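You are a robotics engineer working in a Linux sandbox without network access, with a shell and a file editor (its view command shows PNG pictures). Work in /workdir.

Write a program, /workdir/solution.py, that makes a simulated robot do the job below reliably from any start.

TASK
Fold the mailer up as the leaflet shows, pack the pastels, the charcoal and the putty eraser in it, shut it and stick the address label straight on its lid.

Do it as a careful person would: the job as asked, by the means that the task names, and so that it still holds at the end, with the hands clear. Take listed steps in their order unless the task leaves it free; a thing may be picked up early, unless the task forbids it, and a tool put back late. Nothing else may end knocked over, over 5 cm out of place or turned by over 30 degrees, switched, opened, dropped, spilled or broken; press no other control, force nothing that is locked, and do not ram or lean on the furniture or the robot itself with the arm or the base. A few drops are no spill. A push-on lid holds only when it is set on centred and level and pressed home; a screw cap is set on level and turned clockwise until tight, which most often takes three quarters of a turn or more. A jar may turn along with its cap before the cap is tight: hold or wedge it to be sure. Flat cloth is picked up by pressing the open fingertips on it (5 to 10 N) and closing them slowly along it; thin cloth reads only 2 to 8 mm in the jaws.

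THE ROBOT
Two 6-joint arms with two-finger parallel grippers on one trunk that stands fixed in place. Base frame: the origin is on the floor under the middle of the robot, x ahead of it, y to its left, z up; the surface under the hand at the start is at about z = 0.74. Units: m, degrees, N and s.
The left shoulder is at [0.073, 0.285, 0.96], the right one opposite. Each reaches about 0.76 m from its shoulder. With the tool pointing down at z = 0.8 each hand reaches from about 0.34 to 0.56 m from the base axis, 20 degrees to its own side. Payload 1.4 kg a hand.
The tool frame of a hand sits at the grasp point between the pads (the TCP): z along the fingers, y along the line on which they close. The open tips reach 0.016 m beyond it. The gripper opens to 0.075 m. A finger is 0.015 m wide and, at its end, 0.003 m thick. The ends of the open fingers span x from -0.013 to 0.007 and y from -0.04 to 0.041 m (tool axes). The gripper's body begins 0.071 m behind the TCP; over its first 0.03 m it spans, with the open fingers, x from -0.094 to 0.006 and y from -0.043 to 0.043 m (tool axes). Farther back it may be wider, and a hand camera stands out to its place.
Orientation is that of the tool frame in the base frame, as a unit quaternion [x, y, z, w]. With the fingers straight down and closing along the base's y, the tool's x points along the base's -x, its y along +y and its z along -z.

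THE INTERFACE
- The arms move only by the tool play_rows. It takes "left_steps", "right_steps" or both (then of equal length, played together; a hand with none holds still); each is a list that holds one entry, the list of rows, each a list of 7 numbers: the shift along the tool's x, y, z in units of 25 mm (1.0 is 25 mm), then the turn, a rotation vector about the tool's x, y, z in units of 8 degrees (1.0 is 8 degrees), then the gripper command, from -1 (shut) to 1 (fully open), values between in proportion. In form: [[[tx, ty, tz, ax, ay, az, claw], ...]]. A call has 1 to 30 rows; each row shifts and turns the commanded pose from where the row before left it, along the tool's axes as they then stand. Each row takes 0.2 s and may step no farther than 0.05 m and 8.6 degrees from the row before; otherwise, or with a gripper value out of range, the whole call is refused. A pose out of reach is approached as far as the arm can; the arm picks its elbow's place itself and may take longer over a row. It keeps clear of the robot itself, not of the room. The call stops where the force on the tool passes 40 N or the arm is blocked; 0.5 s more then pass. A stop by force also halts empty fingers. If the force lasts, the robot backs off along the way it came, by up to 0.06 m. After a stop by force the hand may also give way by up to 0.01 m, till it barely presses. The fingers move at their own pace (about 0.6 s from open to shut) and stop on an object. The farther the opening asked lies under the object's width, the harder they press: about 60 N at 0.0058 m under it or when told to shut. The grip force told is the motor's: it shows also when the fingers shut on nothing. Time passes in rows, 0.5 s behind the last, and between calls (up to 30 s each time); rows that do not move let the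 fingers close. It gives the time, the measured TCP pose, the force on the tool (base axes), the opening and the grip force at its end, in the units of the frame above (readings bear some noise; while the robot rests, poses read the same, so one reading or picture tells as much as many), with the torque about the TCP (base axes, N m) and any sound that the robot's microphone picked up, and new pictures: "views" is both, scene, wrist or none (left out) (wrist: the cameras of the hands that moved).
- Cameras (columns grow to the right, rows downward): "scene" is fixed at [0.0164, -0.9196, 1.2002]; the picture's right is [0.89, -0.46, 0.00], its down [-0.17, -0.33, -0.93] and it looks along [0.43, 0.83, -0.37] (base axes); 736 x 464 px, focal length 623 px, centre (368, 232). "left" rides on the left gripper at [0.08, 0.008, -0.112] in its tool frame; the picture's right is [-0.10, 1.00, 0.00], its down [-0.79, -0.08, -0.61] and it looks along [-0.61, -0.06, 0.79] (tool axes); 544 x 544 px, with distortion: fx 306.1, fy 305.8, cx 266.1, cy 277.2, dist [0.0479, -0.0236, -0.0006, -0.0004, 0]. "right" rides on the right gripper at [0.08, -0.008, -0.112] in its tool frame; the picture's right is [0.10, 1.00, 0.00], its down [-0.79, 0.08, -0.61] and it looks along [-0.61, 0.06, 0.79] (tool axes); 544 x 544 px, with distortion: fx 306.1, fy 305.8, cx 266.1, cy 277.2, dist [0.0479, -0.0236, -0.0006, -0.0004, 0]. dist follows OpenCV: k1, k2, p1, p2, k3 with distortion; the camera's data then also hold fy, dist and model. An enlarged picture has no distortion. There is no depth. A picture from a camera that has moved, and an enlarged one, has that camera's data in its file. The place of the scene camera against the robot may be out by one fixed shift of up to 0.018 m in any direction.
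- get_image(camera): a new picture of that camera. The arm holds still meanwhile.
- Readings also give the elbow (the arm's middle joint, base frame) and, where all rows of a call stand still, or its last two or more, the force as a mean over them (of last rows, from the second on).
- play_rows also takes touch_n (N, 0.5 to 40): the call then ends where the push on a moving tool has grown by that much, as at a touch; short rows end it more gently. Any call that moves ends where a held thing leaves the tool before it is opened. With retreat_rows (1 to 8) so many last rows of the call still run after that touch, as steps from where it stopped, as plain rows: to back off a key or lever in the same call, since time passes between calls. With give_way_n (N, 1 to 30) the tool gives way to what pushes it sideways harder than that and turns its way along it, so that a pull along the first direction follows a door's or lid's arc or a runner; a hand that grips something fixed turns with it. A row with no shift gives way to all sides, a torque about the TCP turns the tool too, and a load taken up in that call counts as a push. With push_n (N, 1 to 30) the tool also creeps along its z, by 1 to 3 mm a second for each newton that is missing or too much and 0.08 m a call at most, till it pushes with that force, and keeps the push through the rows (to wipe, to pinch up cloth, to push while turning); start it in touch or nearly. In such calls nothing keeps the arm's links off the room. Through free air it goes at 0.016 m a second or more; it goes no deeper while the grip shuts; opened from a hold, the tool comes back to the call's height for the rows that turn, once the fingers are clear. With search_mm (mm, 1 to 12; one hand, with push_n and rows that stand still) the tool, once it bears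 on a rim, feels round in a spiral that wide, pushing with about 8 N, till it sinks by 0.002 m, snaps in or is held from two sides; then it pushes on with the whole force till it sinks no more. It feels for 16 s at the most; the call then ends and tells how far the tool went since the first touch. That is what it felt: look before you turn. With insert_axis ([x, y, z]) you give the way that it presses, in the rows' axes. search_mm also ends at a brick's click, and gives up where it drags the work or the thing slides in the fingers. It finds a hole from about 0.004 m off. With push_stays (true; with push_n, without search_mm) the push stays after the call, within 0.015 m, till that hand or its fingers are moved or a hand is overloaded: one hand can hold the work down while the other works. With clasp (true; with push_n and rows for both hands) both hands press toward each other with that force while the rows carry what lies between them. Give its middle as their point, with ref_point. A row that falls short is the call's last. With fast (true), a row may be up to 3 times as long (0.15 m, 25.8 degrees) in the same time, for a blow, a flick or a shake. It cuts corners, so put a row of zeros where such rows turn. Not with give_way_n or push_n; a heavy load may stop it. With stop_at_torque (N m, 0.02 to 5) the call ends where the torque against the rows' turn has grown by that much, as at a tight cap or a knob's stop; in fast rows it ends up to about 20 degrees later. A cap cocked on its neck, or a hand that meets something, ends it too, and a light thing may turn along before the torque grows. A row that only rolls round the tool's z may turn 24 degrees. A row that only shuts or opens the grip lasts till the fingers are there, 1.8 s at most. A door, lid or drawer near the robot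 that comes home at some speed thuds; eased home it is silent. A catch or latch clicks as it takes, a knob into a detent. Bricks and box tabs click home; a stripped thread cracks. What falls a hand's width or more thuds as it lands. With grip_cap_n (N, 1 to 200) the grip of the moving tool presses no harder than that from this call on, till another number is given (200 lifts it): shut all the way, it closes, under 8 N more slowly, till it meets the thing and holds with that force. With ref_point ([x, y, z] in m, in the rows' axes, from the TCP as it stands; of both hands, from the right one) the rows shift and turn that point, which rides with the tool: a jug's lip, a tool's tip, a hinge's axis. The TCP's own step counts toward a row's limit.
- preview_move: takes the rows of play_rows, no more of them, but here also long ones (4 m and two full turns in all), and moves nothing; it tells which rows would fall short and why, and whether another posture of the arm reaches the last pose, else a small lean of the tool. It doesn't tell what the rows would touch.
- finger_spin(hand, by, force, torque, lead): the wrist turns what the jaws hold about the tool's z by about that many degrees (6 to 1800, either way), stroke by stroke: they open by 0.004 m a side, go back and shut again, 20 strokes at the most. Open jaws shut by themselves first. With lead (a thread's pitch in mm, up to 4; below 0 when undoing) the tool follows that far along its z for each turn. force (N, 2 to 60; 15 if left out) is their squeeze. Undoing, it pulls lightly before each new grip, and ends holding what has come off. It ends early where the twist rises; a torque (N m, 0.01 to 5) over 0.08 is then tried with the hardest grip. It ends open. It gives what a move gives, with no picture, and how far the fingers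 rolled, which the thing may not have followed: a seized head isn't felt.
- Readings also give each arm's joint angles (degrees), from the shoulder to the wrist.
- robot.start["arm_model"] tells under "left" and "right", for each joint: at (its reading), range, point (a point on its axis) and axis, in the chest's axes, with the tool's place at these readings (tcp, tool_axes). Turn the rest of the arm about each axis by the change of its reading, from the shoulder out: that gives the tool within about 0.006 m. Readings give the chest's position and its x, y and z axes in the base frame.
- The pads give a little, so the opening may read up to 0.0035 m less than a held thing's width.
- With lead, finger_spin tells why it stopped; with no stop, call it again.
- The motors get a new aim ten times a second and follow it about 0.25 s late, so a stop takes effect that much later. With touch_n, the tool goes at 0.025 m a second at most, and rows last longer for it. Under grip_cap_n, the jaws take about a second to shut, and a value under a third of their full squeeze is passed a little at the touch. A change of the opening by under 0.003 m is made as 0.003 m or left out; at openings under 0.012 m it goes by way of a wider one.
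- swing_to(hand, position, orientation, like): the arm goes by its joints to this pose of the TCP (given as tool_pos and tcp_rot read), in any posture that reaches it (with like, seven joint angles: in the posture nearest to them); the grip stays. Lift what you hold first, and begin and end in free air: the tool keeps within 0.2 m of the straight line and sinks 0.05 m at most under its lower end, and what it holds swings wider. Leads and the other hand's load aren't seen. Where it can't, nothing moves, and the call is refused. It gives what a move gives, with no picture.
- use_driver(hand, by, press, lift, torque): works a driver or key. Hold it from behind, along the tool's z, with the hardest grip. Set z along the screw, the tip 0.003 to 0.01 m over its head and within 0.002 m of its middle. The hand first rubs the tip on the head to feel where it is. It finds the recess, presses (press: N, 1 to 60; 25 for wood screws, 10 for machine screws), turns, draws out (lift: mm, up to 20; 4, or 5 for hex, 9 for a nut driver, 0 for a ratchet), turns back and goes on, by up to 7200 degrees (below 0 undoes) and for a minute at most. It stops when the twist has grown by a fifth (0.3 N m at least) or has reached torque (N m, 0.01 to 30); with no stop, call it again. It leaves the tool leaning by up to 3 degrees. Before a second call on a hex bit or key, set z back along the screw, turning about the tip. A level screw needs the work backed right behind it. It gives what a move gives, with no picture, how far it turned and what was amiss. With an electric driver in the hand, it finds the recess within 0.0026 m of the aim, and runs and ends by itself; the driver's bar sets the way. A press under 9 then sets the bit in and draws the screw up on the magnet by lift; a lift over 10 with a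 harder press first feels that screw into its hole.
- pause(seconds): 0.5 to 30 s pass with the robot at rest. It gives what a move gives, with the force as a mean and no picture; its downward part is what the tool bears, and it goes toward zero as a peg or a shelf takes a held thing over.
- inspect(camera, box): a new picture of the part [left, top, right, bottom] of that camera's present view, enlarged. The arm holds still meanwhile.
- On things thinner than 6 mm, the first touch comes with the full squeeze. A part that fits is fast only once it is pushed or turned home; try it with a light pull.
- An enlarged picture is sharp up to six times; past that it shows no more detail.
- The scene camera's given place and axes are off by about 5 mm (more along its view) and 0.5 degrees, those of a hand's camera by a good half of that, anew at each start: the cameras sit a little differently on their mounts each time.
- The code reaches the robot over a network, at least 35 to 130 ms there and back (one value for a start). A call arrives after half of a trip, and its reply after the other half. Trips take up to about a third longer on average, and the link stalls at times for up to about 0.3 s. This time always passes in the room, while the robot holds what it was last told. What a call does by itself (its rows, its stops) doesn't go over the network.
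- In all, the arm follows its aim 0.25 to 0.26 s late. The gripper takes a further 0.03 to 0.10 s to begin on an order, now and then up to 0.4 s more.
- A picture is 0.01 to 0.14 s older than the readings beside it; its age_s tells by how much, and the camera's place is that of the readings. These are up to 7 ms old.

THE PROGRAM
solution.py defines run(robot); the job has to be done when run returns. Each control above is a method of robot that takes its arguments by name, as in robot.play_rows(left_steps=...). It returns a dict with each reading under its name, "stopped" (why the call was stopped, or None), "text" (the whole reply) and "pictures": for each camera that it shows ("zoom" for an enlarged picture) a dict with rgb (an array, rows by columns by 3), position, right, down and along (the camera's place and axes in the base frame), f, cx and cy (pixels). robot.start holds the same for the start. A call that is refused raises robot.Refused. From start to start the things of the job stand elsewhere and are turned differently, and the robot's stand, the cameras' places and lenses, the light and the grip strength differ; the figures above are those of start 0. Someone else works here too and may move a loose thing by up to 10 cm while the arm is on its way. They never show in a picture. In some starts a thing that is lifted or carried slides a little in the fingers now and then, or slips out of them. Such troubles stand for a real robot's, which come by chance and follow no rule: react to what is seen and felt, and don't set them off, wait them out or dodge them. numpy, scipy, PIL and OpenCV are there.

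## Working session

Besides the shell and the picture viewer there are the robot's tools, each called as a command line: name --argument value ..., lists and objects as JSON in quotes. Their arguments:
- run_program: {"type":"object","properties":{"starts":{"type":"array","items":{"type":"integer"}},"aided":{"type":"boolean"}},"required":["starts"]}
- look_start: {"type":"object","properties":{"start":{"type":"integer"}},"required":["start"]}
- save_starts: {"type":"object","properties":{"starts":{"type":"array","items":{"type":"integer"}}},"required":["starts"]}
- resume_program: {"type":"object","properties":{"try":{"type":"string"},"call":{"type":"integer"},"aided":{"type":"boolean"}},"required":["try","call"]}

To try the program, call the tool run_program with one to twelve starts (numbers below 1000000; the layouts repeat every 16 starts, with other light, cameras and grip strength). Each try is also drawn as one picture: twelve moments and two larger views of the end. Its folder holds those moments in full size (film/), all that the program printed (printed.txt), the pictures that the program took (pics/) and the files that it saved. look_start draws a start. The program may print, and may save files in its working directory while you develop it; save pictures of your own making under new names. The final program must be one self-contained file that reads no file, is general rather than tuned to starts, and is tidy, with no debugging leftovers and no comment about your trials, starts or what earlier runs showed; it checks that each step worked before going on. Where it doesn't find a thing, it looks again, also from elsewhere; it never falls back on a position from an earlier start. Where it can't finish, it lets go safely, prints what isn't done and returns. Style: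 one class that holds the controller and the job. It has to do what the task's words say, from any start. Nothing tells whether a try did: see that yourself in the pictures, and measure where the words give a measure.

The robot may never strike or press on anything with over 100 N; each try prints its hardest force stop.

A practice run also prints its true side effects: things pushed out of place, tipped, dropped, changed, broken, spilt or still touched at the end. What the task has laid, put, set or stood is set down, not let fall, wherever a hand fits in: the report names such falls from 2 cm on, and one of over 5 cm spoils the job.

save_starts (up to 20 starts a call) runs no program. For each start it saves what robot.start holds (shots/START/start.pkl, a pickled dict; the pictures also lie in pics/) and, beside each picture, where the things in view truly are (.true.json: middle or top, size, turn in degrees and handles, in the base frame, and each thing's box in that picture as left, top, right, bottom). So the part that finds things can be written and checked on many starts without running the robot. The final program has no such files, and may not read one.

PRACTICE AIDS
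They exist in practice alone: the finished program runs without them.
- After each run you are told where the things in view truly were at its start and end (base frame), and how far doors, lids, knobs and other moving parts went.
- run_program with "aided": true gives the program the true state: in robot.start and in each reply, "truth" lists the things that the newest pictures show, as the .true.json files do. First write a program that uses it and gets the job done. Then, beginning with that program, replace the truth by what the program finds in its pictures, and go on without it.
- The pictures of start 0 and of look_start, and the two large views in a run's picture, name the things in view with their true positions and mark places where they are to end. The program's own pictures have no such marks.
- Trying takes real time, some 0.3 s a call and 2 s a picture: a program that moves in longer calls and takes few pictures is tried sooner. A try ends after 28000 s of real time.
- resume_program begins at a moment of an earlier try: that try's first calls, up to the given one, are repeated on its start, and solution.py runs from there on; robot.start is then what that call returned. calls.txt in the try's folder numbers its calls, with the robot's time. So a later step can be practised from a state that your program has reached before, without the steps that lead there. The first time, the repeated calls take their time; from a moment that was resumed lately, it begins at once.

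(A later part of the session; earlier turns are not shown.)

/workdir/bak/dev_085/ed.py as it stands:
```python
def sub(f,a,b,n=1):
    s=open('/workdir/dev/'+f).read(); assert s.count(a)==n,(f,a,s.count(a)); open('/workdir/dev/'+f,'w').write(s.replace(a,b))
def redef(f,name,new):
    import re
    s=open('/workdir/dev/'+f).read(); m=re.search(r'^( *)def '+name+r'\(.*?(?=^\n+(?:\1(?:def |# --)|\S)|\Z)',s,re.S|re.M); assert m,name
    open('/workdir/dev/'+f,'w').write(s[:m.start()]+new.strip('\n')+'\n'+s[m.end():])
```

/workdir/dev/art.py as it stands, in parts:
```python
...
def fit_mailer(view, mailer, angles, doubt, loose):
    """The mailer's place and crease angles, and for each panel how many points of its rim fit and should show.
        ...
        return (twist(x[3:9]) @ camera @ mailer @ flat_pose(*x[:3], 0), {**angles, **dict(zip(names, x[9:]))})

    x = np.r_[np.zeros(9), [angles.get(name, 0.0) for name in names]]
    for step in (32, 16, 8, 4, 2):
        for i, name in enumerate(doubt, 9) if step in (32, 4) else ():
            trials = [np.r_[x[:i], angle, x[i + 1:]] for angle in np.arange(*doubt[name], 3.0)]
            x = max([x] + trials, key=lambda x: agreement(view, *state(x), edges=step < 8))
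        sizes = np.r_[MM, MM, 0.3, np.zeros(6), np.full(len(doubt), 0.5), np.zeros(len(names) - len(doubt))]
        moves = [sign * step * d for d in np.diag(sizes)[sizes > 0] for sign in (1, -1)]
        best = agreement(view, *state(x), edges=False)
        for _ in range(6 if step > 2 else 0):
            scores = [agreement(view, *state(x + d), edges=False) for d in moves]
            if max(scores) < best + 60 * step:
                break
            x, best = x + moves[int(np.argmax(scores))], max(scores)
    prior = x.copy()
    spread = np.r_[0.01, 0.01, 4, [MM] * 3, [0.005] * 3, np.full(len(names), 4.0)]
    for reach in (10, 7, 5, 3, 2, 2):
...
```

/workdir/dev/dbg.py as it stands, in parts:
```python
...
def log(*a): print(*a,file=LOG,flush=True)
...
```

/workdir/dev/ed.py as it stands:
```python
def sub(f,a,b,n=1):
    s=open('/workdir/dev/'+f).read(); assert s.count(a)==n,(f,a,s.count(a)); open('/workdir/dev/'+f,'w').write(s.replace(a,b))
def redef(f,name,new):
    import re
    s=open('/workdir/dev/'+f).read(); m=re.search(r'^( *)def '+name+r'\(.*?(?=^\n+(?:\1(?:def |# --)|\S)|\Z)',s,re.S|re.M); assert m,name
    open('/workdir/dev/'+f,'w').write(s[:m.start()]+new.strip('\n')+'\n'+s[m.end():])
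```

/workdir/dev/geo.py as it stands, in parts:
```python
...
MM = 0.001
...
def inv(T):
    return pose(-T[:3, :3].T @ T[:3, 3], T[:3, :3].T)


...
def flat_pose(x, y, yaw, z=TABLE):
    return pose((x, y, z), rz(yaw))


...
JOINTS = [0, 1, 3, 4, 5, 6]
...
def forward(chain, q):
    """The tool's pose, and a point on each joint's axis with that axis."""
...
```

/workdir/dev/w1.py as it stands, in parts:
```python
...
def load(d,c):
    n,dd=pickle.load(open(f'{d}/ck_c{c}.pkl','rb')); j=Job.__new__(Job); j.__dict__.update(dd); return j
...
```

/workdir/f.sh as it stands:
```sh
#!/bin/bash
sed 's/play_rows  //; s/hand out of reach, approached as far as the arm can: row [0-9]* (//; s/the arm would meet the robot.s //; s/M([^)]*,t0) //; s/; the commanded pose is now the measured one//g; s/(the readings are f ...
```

```bash
cd /workdir; cat > /tmp/a.py <<'EOF'
__name__='x'; exec(open('/workdir/dev/sim.py').read())
import glob
for r,cs in (('085_start1',(54,55,56,57)),('085_start8',(53,)),('085_start4',(80,)),('085_start11',None),('085_start0',None)):
    if cs is None:
        cs=[int(l.split()[0]) for l in open(f'runs/{r}/log.txt') if ' pried ' in l][:1]
    for c in cs:
        n,d=pickle.load(open(f'runs/{r}/ck_c{c}.pkl','rb')); h='left' if 'start0' not in r else 'right'
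        q=np.array(d['reply'][h+'_joint angles'])[JOINTS]; T,p,a=forward(d['chain'][h],q)
        J=np.c_[np.cross(a,T[:3,3]-p),a]
        print(r,c,np.round(q),np.round(d['aimed'][h]-q,1),'N per Nm',np.round(np.linalg.norm(np.linalg.inv(J)[:3],axis=0),1),d['reply'][h+'_ft_torque'])
EOF
python3 /tmp/a.py; grep -n 'LIMITS\|STIFFNESS =' dev/geo.py | head -3; for r in runs/085_start{0,5,6,10,11,15,18}; do grep -m1 ' pried ' $r/log.txt | cut -c1-80; done
```

```text
085_start1 54 [ 28.  14. 150.   1.  70. -60.] [ 0.4  1.5  0.6  5.8 -0.3  2.8] N per Nm [4.4 5.5 4.2 6.  1.1 4.5] [0.07, -1.24, 0.07]
085_start1 55 [ 26.  18. 142.  12.  67. -62.] [0.4 1.2 0.3 4.2 1.  1.7] N per Nm [4.  4.8 4.3 5.4 0.5 4.3] [0.04, -0.97, -0.02]
085_start1 56 [ 18.  43. 106.  57.  57. -74.] [ 0.1  1.5  0.  -5.9  4.6 -3. ] N per Nm [2.9 3.8 5.4 4.4 1.2 3.1] [0.21, -0.67, 0.26]
085_start1 57 [ 17.  43. 106.  57.  57. -74.] [ 0.3  1.3  0.1 -6.1  4.9 -2.7] N per Nm [2.9 3.8 5.4 4.4 1.3 3.1] [0.2, -0.66, 0.24]
085_start8 53 [ 33.  22. 136.  17.  68. -51.] [0.2 0.9 0.4 2.7 0.4 0.3] N per Nm [3.6 4.5 4.5 4.9 0.3 3.9] [-0.08, -1.24, 0.07]
085_start4 80 [ 33.  22. 136.  12.  68. -53.] [0.2 1.1 0.4 4.5 0.4 1.4] N per Nm [3.6 4.5 4.5 5.  0.6 3.8] [0.01, -1.04, -0.02]
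085_start11 55 [ 30.  49.  93.  60.  51. -61.] [ 0.1  1.1  0.6 -5.9  6.9 -3.4] N per Nm [2.6 3.9 6.1 4.6 1.  3.1] [0.13, -0.79, 0.23]
085_start0 66 [ 32.  47.  95.  53.  49. -52.] [ 0.   1.4  0.5 -4.2  7.3 -3. ] N per Nm [2.6 3.9 6.  4.7 0.7 3.2] [-0.2, -0.75, -0.21]
392:STIFFNESS = np.array([250, 300, 300, 18, 13, 11])
66 pried r p 45.4,-62.4,-2.4 d 15,22,-23 F -3,1,25 g67 front=39
95 pried l p -45.3,-60.8,-1.4 d -11,28,-24 F 3,0,27 g67 M(0.363,0.031,0.741,-87.
69 pried l p -44.5,-60.6,-1.3 d -9,24,-23 F 3,2,26 g67 M(0.376,0.08,0.741,-91.0,
106 pried l p -45.8,-60.7,-3.0 d -15,22,-24 F 3,2,24 g67 M(0.373,-0.02,0.742,-89
55 pried l p -46.6,-59.1,-2.4 d -9,26,-24 F 2,-0,25 g67 M(0.368,0.032,0.741,-89.
68 pried l p -47.0,-62.4,-2.4 d -14,21,-22 F 1,3,27 g67 front=39
66 pried r p 45.0,-60.5,-2.2 d 12,29,-23 F -4,2,27 g68 front=40
```

```bash
cd /workdir; cat > dev/seestat.py <<'EOF'
import sys,re,numpy as np
for r in sys.argv[1:]:
    L=[];step=''
    for l in open(r+'/log.txt'):
        if l.startswith('====='): step=l.split()[1]
        m=re.match(r'(\d+) SEE (\w) ([\d.]+)/(\d+) mv (\S+) err (\S+) ?(.*)',l)
        if m: L.append((m,np.array(m[6].split(','),float),step))
    if not L: continue
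    med=np.median([e for _,e,_ in L],0)
    for m,e,st in L:
        d=e-med; bad=[k for k in re.findall(r'(\w+)=(-?\d+)\((-?\d+)\)',m[7]) if abs(int(k[1])-int(k[2]))>13 and k[1]!='0']
        if np.hypot(*d[:2])>9 or abs(d[2])>2.5 or float(m[3])<0.6 or (bad and '-a' in r): print(r[5:],'s'+st,m[1],m[2],m[3],m[4],'mv',m[5],'e',d)
EOF
python3 dev/seestat.py runs/085_start{0,1,5,6,8,10,11,15,18} runs/079_start{3,7,13} | grep -v ' s17 ' | cut -c1-90
```

```text
085_start5 s5 169 l 0.47 129 mv -1.5,-4.5,-0.8 e [-1. -1. -1.]
085_start5 s5 180 l 0.42 132 mv -0.2,-1.6,0.3 e [ 0. -3. -2.]
085_start5 s5 180 l 0.42 132 mv -0.3,-1.6,0.3 e [ 0. -3. -2.]
085_start5 s5 180 l 0.48 119 mv 2.5,-0.4,0.6 e [ 2. -2. -1.]
085_start5 s5 180 l 0.40 125 mv -0.5,-0.4,0.3 e [-1. -1. -2.]
085_start5 s5 180 l 0.40 125 mv -0.5,-0.4,0.3 e [-1. -1. -2.]
085_start5 s6 229 l 0.59 304 mv 2.7,-0.6,3.6 e [3. 6. 3.]
085_start5 s6 232 l 0.54 278 mv 1.3,-2.7,0.7 e [5. 8. 4.]
085_start5 s6 241 l 0.50 292 mv -6.4,-25.1,0.4 e [ 4. 10.  4.]
085_start6 s6 185 l 0.58 320 mv 3.5,-0.8,1.0 e [6. 2. 3.]
085_start8 s6 153 l 0.60 292 mv 2.9,-7.3,2.9 e [2. 3. 3.]
085_start8 s15 464 r 0.59 326 mv -3.8,2.5,0.4 e [-3. -2. -0.]
085_start10 s5 181 l 0.53 122 mv -0.4,-5.1,-0.3 e [ 1. -3. -1.]
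085_start10 s6 232 l 0.56 289 mv 4.0,-0.4,3.5 e [4. 5. 3.]
085_start15 s6 169 l 0.51 293 mv 3.7,-2.4,2.4 e [3. 4. 2.]
079_start7 s6 177 r 0.61 296 mv -2.3,-1.1,-3.1 e [-2.  4. -3.]
079_start7 s6 180 r 0.53 296 mv -1.5,-3.2,-0.5 e [-4.  5. -3.]
```

```bash
cd /workdir; python3 dev/vt.py -d runs/085_start5/view_229.pkl runs/085_start5/view_180.pkl; grep -n 'def save' -A3 dev/sim.py
```

```text
085 229 0.59/304 miss 0.00 [8. 5. 2.] back=92[1/2] lid=-27[1/3] bearR=0(-12) fearL=78(82) bearL=-11[29/31] 0.9s
085 180 0.42/132 miss 0.00 [ 5. -4. -3.] back=0(8) fearL=87(84) 0.2s
81:def save(im,name='/workdir/v/m.png'): cv2.imwrite(name,im[...,::-1])
82-POSES=np.load('/workdir/dev/poses.npy')
```

View /workdir/v/m.png

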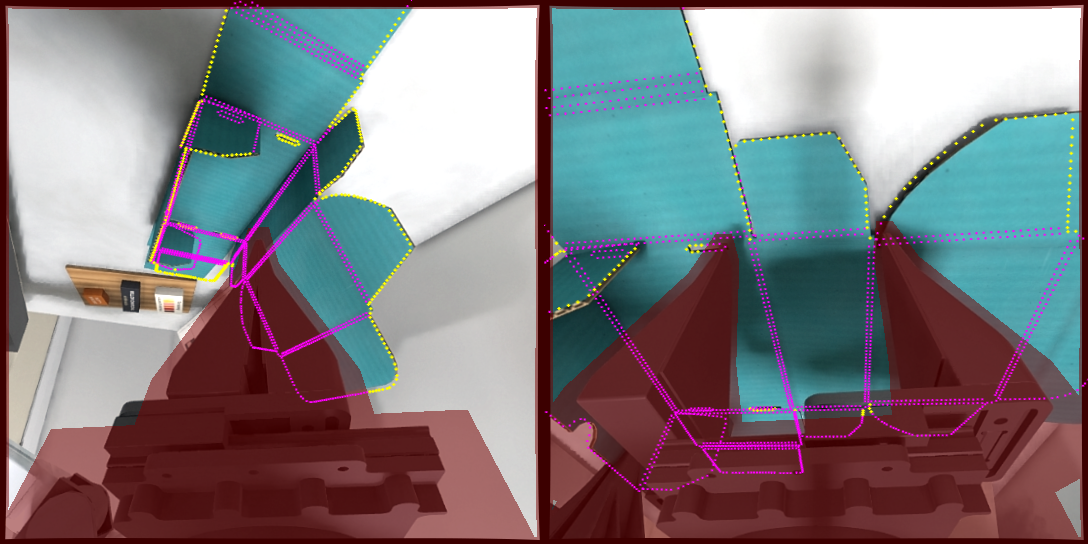

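```bash
cd /workdir; cat > /tmp/p.py <<'EOF'
exec(open('dev/ed.py').read())
sub('art.py',"""        moves = [sign * step * d for d in np.diag(sizes)[sizes > 0] for sign in (1, -1)]
""","""        ways = np.diag(sizes)[sizes > 0]
        moves = [sign * step * d for d in (*ways, ways[1] + 1.4 * ways[2], ways[1] - 1.4 * ways[2]) for sign in (1, -1)]
""")
EOF
python3 /tmp/p.py; V="runs/085_start5/view_229.pkl runs/085_start5/view_232.pkl runs/085_start5/view_241.pkl runs/085_start6/view_185.pkl runs/085_start8/view_153.pkl runs/085_start8/view_464.pkl runs/085_start10/view_232.pkl runs/085_start15/view_169.pkl runs/079_start7/view_177.pkl runs/079_start7/view_180.pkl runs/085_start8/view_085.pkl"; python3 dev/vt.py $V | cut -c1-130
cat > dev/vm.py <<'EOF'
__name__='x'; exec(open('/workdir/dev/vt.py').read())
for f in sys.argv[1:]:
    d,v=load(f); out=[]
    for x,y,a in ((0,0,0),(0,-12,0),(0,12,0),(0,0,4),(0,0,-4),(0,-10,-4),(0,-10,4),(0,10,4),(0,10,-4)):
        fit=fit_mailer(v,d['mailer']@flat_pose(x*MM,y*MM,a,0),d['angles'],d['doubt'],[n for n,a in d['angles'].items() if abs(a)>3]); out.append('%.2f'%fit.share if fit else '--')
    print(f[5:],*out)
EOF
python3 dev/vm.py $V
```

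```text
085 229 0.88/267 miss 0.00 [ 5. -1. -1.] back=92[2/3] lid=-29[1/3] bearR=0(-12) bearL=-12[31/31] 0.9s
085 232 0.54/278 miss 0.00 [10.  7.  3.] back=89[1/2] lid=-24[1/3] bearR=0(-12) fearL=76(82) bearL=-12[30/31] 0.9s
085 241 0.50/309 miss 0.00 [7. 6. 1.] back=67(70)[1/3] lid=-3[1/3] bearR=0(-11) fearL=91(82) bearL=-12[31/31] 1.0s
085 185 0.84/280 miss 0.00 [ 1. -6.  0.] back=89[16/18] lid=-27[1/3] bearR=0(-11) bearL=84[38/41] 1.0s
085 153 0.60/292 miss 0.00 [ 4. 16.  3.] back=92[1/3] lid=-27[1/3] fearR=107(-24) bearR=0(-9) fearL=82(86) bearL=-8[26/28] 0.9s
085 464 0.61/375 miss 0.00 [ 7. 10.  0.] lid=85(91)[41/51] tuck=92(88) fearR=90(-67) topR=86(90) innerR=93(89) 0.5s
085 232 0.87/261 miss 0.00 [ 0. -4. -0.] back=85[1/3] lid=-22[1/3] bearR=0(-11) fearL=72(67) bearL=-11[31/31] 0.9s
085 169 0.51/293 miss 0.00 [ 4. -5.  2.] back=90[1/3] lid=-25[2/3] bearR=0(-13) 0.5s
079 177 0.61/296 miss 0.00 [ 5.  5. -4.] back=94[2/3] lid=-29[3/3] bearR=-6[24/26] bearL=0(-8) 0.9s
079 180 0.53/296 miss 0.00 [ 3.  6. -4.] back=90[1/2] lid=-26[3/3] fearR=73(77) bearR=-7[24/26] bearL=0(-8) 0.9s
085 085 0.81/330 miss 0.00 [ 4. 12. -0.] front=84(90) fearR=106(-24)[5/30] fearL=-20(-24) 0.6s
085_start5/view_229.pkl 0.88 0.88 0.88 0.90 0.88 0.88 0.88 0.62 0.88
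085_start5/view_232.pkl 0.54 0.86 0.86 0.86 0.86 0.86 0.86 0.55 0.86
085_start5/view_241.pkl 0.50 0.50 0.51 0.49 0.73 0.75 0.42 0.43 0.50
085_start6/view_185.pkl 0.84 0.84 0.84 0.84 0.58 0.84 0.84 0.59 0.84
085_start8/view_153.pkl 0.60 0.85 0.60 0.60 0.64 0.85 0.85 0.60 0.60
085_start8/view_464.pkl 0.61 0.56 0.61 0.60 0.61 0.62 0.60 0.61 0.61
085_start10/view_232.pkl 0.87 0.87 0.87 0.87 0.87 0.87 0.87 0.56 0.87
085_start15/view_169.pkl 0.51 0.79 0.79 0.51 0.79 0.79 0.79 0.51 0.51
079_start7/view_177.pkl 0.61 0.83 0.60 0.83 0.61 0.83 0.83 0.64 0.61
079_start7/view_180.pkl 0.53 0.83 0.54 0.53 0.54 0.83 0.83 0.53 0.53
085_start8/view_085.pkl 0.81 0.85 0.77 0.85 0.78 0.75 0.78 0.78 0.77
```

```bash
cd /workdir; cat > dev/vs.py <<'EOF'
__name__='x'; exec(open('/workdir/dev/vt.py').read())
for f in sys.argv[1:]:
    d,v=load(f)
    if not d['doubt']: continue
    fit=fit_mailer(v,d['mailer'],d['angles'],d['doubt'],[n for n,a in d['angles'].items() if abs(a)>3])
    if fit:
        for k in d['doubt']: print(f[5:],'%.2f'%fit.share,k,'%.0f'%fit.angles[k],'%.0f'%d['true'].get(k,999),fit.good[k],fit.shown[k],flush=True)
EOF
(python3 dev/vs.py runs/085_start{0,6,8,10}/view_*.pkl > /tmp/vs1.txt 2>&1 &) ; (python3 dev/vs.py runs/085_start{11,15,18}/view_*.pkl runs/079_start{3,13}/view_*.pkl > /tmp/vs2.txt 2>&1 &) ; sed -n '/===== 7/,$p' runs/085_start15/log.txt | ./f.sh 150 | sed -n '8,30p'; for s in 0 6 8 10 11 18; do grep -E ' (raised|inserted) ' runs/085_start$s/log.txt | tail -2| ./f.sh 90 | tr '\n' '|'; echo; done
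```

```text
241 let go r p 134.4,18.8,88.0 d 4,-7,-2 F -2,1,-2 g0 bearR=82
244 SEE r 0.86/283 mv -1.1,-0.2,0.4 err -1,-12,-0 bearR=82
246 clamped l p -43.2,-68.6,46.3 d -19,-6,-9 F -1,-2,20 g3 front=91
250 SEE r 0.96/131 mv 1.3,-9.1,-0.3 err -1,-8,1 
253 down r p 251.5,-14.1,-5.5 d 28,-18,-4 F -2,-2,24 g74 
255 pinned r p 179.5,-15.0,-6.4 d 28,-19,-13 F -2,-3,25 g70 
256 lifted r p 177.1,-15.9,-3.9 d 22,-17,-11 F 1,-1,26 g70 innerR=7
257 pried r p 174.1,-11.2,-2.2 d -25,-9,-23 F 1,3,26 g64 innerR=40
258 held r p 200.3,-5.4,21.3 d -22,-10,-27 F 1,1,24 g64 
262 SEE r 0.94/171 mv -0.2,-1.8,0.3 err -0,-10,1 innerR=15
265 behind r p 215.6,-8.2,7.3 d -2,-1,-3 F -0,0,2 g72 innerR=16
267 raised r p 190.6,-6.5,86.8 d -2,-0,3 F -1,-0,2 g49 innerR=29 outerR=5 topR=3
269 inserted r p 152.3,-21.7,40.4 d -0,-0,-1 F 1,-1,3 g36 
270 pinched r p 152.8,-21.1,40.1 d -1,-1,-1 F 1,-0,2 g0 
270 TROUBLE the fingers have missed the right side ['side:1475', 'side_wall:1440', 'crease_side:1419', 'require:688']
276 SEE r 0.78/264 mv 0.7,3.4,-1.1 err 0,-7,-0 outerR=7 innerR=29
278 clamped l p -43.1,-58.1,45.9 d -19,-16,-8 F 2,2,18 g3 M(0.34,0.069,0.744,-94.0,t2) back=89
280 SEE r 0.85/255 mv -0.4,-0.4,0.2 err -0,-14,0 fearR=76(80)
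282 clamped l p -43.9,-69.3,46.1 d -18,-6,-9 F 2,-1,21 g3 
285 SEE r 0.94/171 mv 2.4,-8.4,-0.3 err 1,-7,-0 topR=0(3) innerR=31(29)
288 behind r p 214.7,-8.6,6.4 d -3,1,-0 F 1,-4,2 g72 innerR=24 outerR=0
290 raised r p 191.2,-8.3,86.6 d -4,1,3 F -2,2,-0 g49 innerR=30 outerR=6
292 inserted r p 152.1,-23.4,40.7 d -0,1,-2 F 0,-0,2 g36 
265 raised l p -189.5,-9.0,90.2 d 1,2,-0 F -1,-1,2 g50 fearL=83 innerL=22 outerL=33 topL=1|267 inserted l p -152.9,-23.5,41.4 d 1,2,-2 F -0,-1,2 g36 |
269 raised r p 192.4,-8.8,83.6 d -5,2,6 F -2,3,-1 g49 fearR=83 innerR=22 outerR=34 topR=1|271 inserted r p 155.6,-25.5,38.6 d -4,4,0 F 1,-1,2 g36 |
251 raised r p 190.0,-8.0,86.3 d -2,0,4 F -3,3,-0 g49 innerR=22 outerR=31 topR=1|253 inserted r p 154.5,-24.2,40.8 d -2,2,-2 F 2,-0,3 g36 |
331 raised r p 191.2,-8.5,89.6 d -3,1,0 F -0,-2,2 g48 fearR=84 front=90 innerR=22 outerR=3|333 inserted r p 153.3,-21.5,41.7 d -1,-0,-3 F 1,-0,3 g36 |
266 raised r p 190.8,-10.3,88.8 d -3,2,1 F -1,0,2 g49 fearR=84 innerR=22 outerR=33 topR=1|268 inserted r p 152.9,-26.0,41.7 d -1,4,-3 F 0,-0,3 g36 |
267 raised l p -192.6,-9.9,85.3 d 5,3,5 F 1,3,-2 g50 fearL=82 innerL=23 outerL=31 topL=1|269 inserted l p -153.7,-23.4,39.5 d 2,1,-1 F -0,-1,2 g36 bearL=84|
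```

```bash
cd /workdir; cat > dev/track.py <<'EOF'
"track.py 'regex of note' 'angle names' runs... : true angles at these notes"
import sys,re
pat,names=sys.argv[1],sys.argv[2].split()
for r in sys.argv[3:]:
    A={};out=[];step=0
    for l in open(r+'/log.txt'):
        if l.startswith('====='): step=int(l.split()[1]); continue
        if ' SEE ' in l:
            for k,a,t in re.findall(r'(\w+)=(-?\d+)(?:\((-?\d+)\))?',l): A[k]=t or a
            continue
        A.update(re.findall(r'(\w+)=(-?\d+)',l))
        m=re.match(r'\d+ ('+pat+r') ([lr]) p ',l)
        if m: out.append(f"{step}{m[1][0]}:"+','.join(A.get(n,A.get(n+m[2].upper(),'0')) for n in names))
    print(r[5:].replace('start',''),*out)
EOF
R="runs/085_start0 runs/085_start1 runs/085_start4 runs/085_start5 runs/085_start6 runs/085_start8 runs/085_start10 runs/085_start11 runs/085_start15 runs/085_start18 runs/079_start3 runs/079_start7 runs/079_start13"; python3 dev/track.py 'bent|let go' 'fear bear' $R | sed -E 's/ (2l|5b|12b):[-0-9,]*//g'; python3 dev/track.py 'held|raised' 'front fear back bear' $R | sed -E 's/ (2h|5h):[-0-9,]*//g'
```

```text
085_0 3b:137,0 3l:82,0 4b:139,0 4l:83,0 6b:80,136 6l:80,81 7b:82,140 7l:82,83
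085_1 3b:132,0 3l:79,0 4b:144,0 4l:86,0
085_4 3b:132,0 3l:78,0 4b:143,0 4l:86,0
085_5 3b:136,0 3l:81,0 4b:146,0 4l:88,0 6b:82,-11 6l:82,-11
085_6 3b:132,0 3l:79,0 4b:145,0 4l:87,0 6b:88,140 6l:88,84 7b:80,140 7l:80,83
085_8 4b:146,0 4l:87,0 6b:86,133 6l:86,80 7b:-24,138 7l:-24,82
085_10 3b:137,0 3l:82,0 4b:138,0 4l:82,0 6b:67,140 6l:67,83 7b:84,141 7l:84,84
085_11 3b:139,0 3l:83,0 4b:140,0 4l:84,0 6b:82,134 6l:82,80 7b:84,138 7l:84,82
085_15 3b:133,0 3l:80,0 4b:140,0 4l:84,0 6b:81,141 6l:81,84 7b:81,137 7l:81,82
085_18 3b:133,0 3l:79,0 4b:144,0 4l:86,0 6b:87,139 6l:87,83 7b:81,140 7l:81,84
079_3 3b:137,0 3l:82,0 4b:144,0 4l:86,0 6b:84,140 6l:84,83 7b:83,140 7l:83,83
079_7 3b:141,0 3l:84,0 4b:134,0 4l:80,0 6b:77,142 6l:77,85 7b:86,145 7l:86,86
079_13 3b:133,0 3l:79,0 4b:142,0 4l:85,0 6b:83,137 6l:83,82 7b:81,136 7l:81,81
085_0 6h:86,81,89,92 6r:86,83,89,82 7h:89,82,89,84 7r:89,83,89,84
085_1
085_4
085_5
085_6 6h:84,86,90,90 6r:84,86,90,84 7h:89,80,90,84 7r:89,83,90,84
085_8 6h:87,86,89,90 6r:87,87,89,81 7h:89,-24,89,82 7r:89,-24,89,82
085_10 6h:88,80,90,88 6r:88,82,90,84 7h:91,84,90,84 7r:90,84,90,84
085_11 6h:82,84,91,88 6r:82,84,89,82 7h:90,84,89,82 7r:90,84,89,82
085_15 6h:87,81,91,88 6r:87,84,91,85 7h:91,81,90,82 7r:91,81,90,82 7r:91,80,89,82 7r:90,80,89,82 7r:91,80,89,82
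085_18 6h:86,87,88,90 6r:86,87,88,83 7h:89,81,89,89 7r:89,82,89,89
079_3 6h:89,84,90,92 6r:89,86,90,84 7h:89,83,88,83 7r:89,83,88,83
079_7 6h:86,80,92,84 6r:86,80,92,87 7h:89,86,91,87 7r:89,86,91,87
079_13 6h:89,83,90,91 6r:89,85,89,84 7h:89,81,88,81 7r:89,83,88,81
```

```bash
cd /workdir; cat /tmp/vs1.txt /tmp/vs2.txt | awk '{s=($6+4)/($7+4); d=$4-$5; if(d<0)d=-d; if(s<0.56 || (d>7 && $5!=999)) print $0, s}' | sed 's/_start/_/; s/view_//; s/.pkl//' | head -30; cat /tmp/vs1.txt /tmp/vs2.txt | wc -l;  cat /tmp/vs1.txt /tmp/vs2.txt | awk '$3~/ear/ && $5>60 && $5<200 {d=$4-$5; h[d]++} END{for(k in h) printf "%s:%s ", k, h[k]}'; echo; sed -n 1,40p dev/dry.py | grep -n -i 'body' | cut -c1-260
```

```text
085_0/409 0.77 lid -6 -5 8 46 0.24
085_0/420 0.75 lid -5 -6 2 30 0.176471
085_0/438 0.77 lid -5 -4 10 40 0.318182
085_6/427 0.78 lid -2 -5 2 19 0.26087
085_6/436 0.71 lid -0 -5 6 40 0.227273
085_8/085 0.81 fearR 106 -24 5 30 0.264706
085_11/168 0.61 back 91 89 8 18 0.545455
085_11/437 0.79 lid -5 -4 8 45 0.244898
085_11/448 0.69 lid -3 -4 0 31 0.114286
085_11/457 0.74 lid -4 -2 8 42 0.26087
184
1:7 2:3 
```

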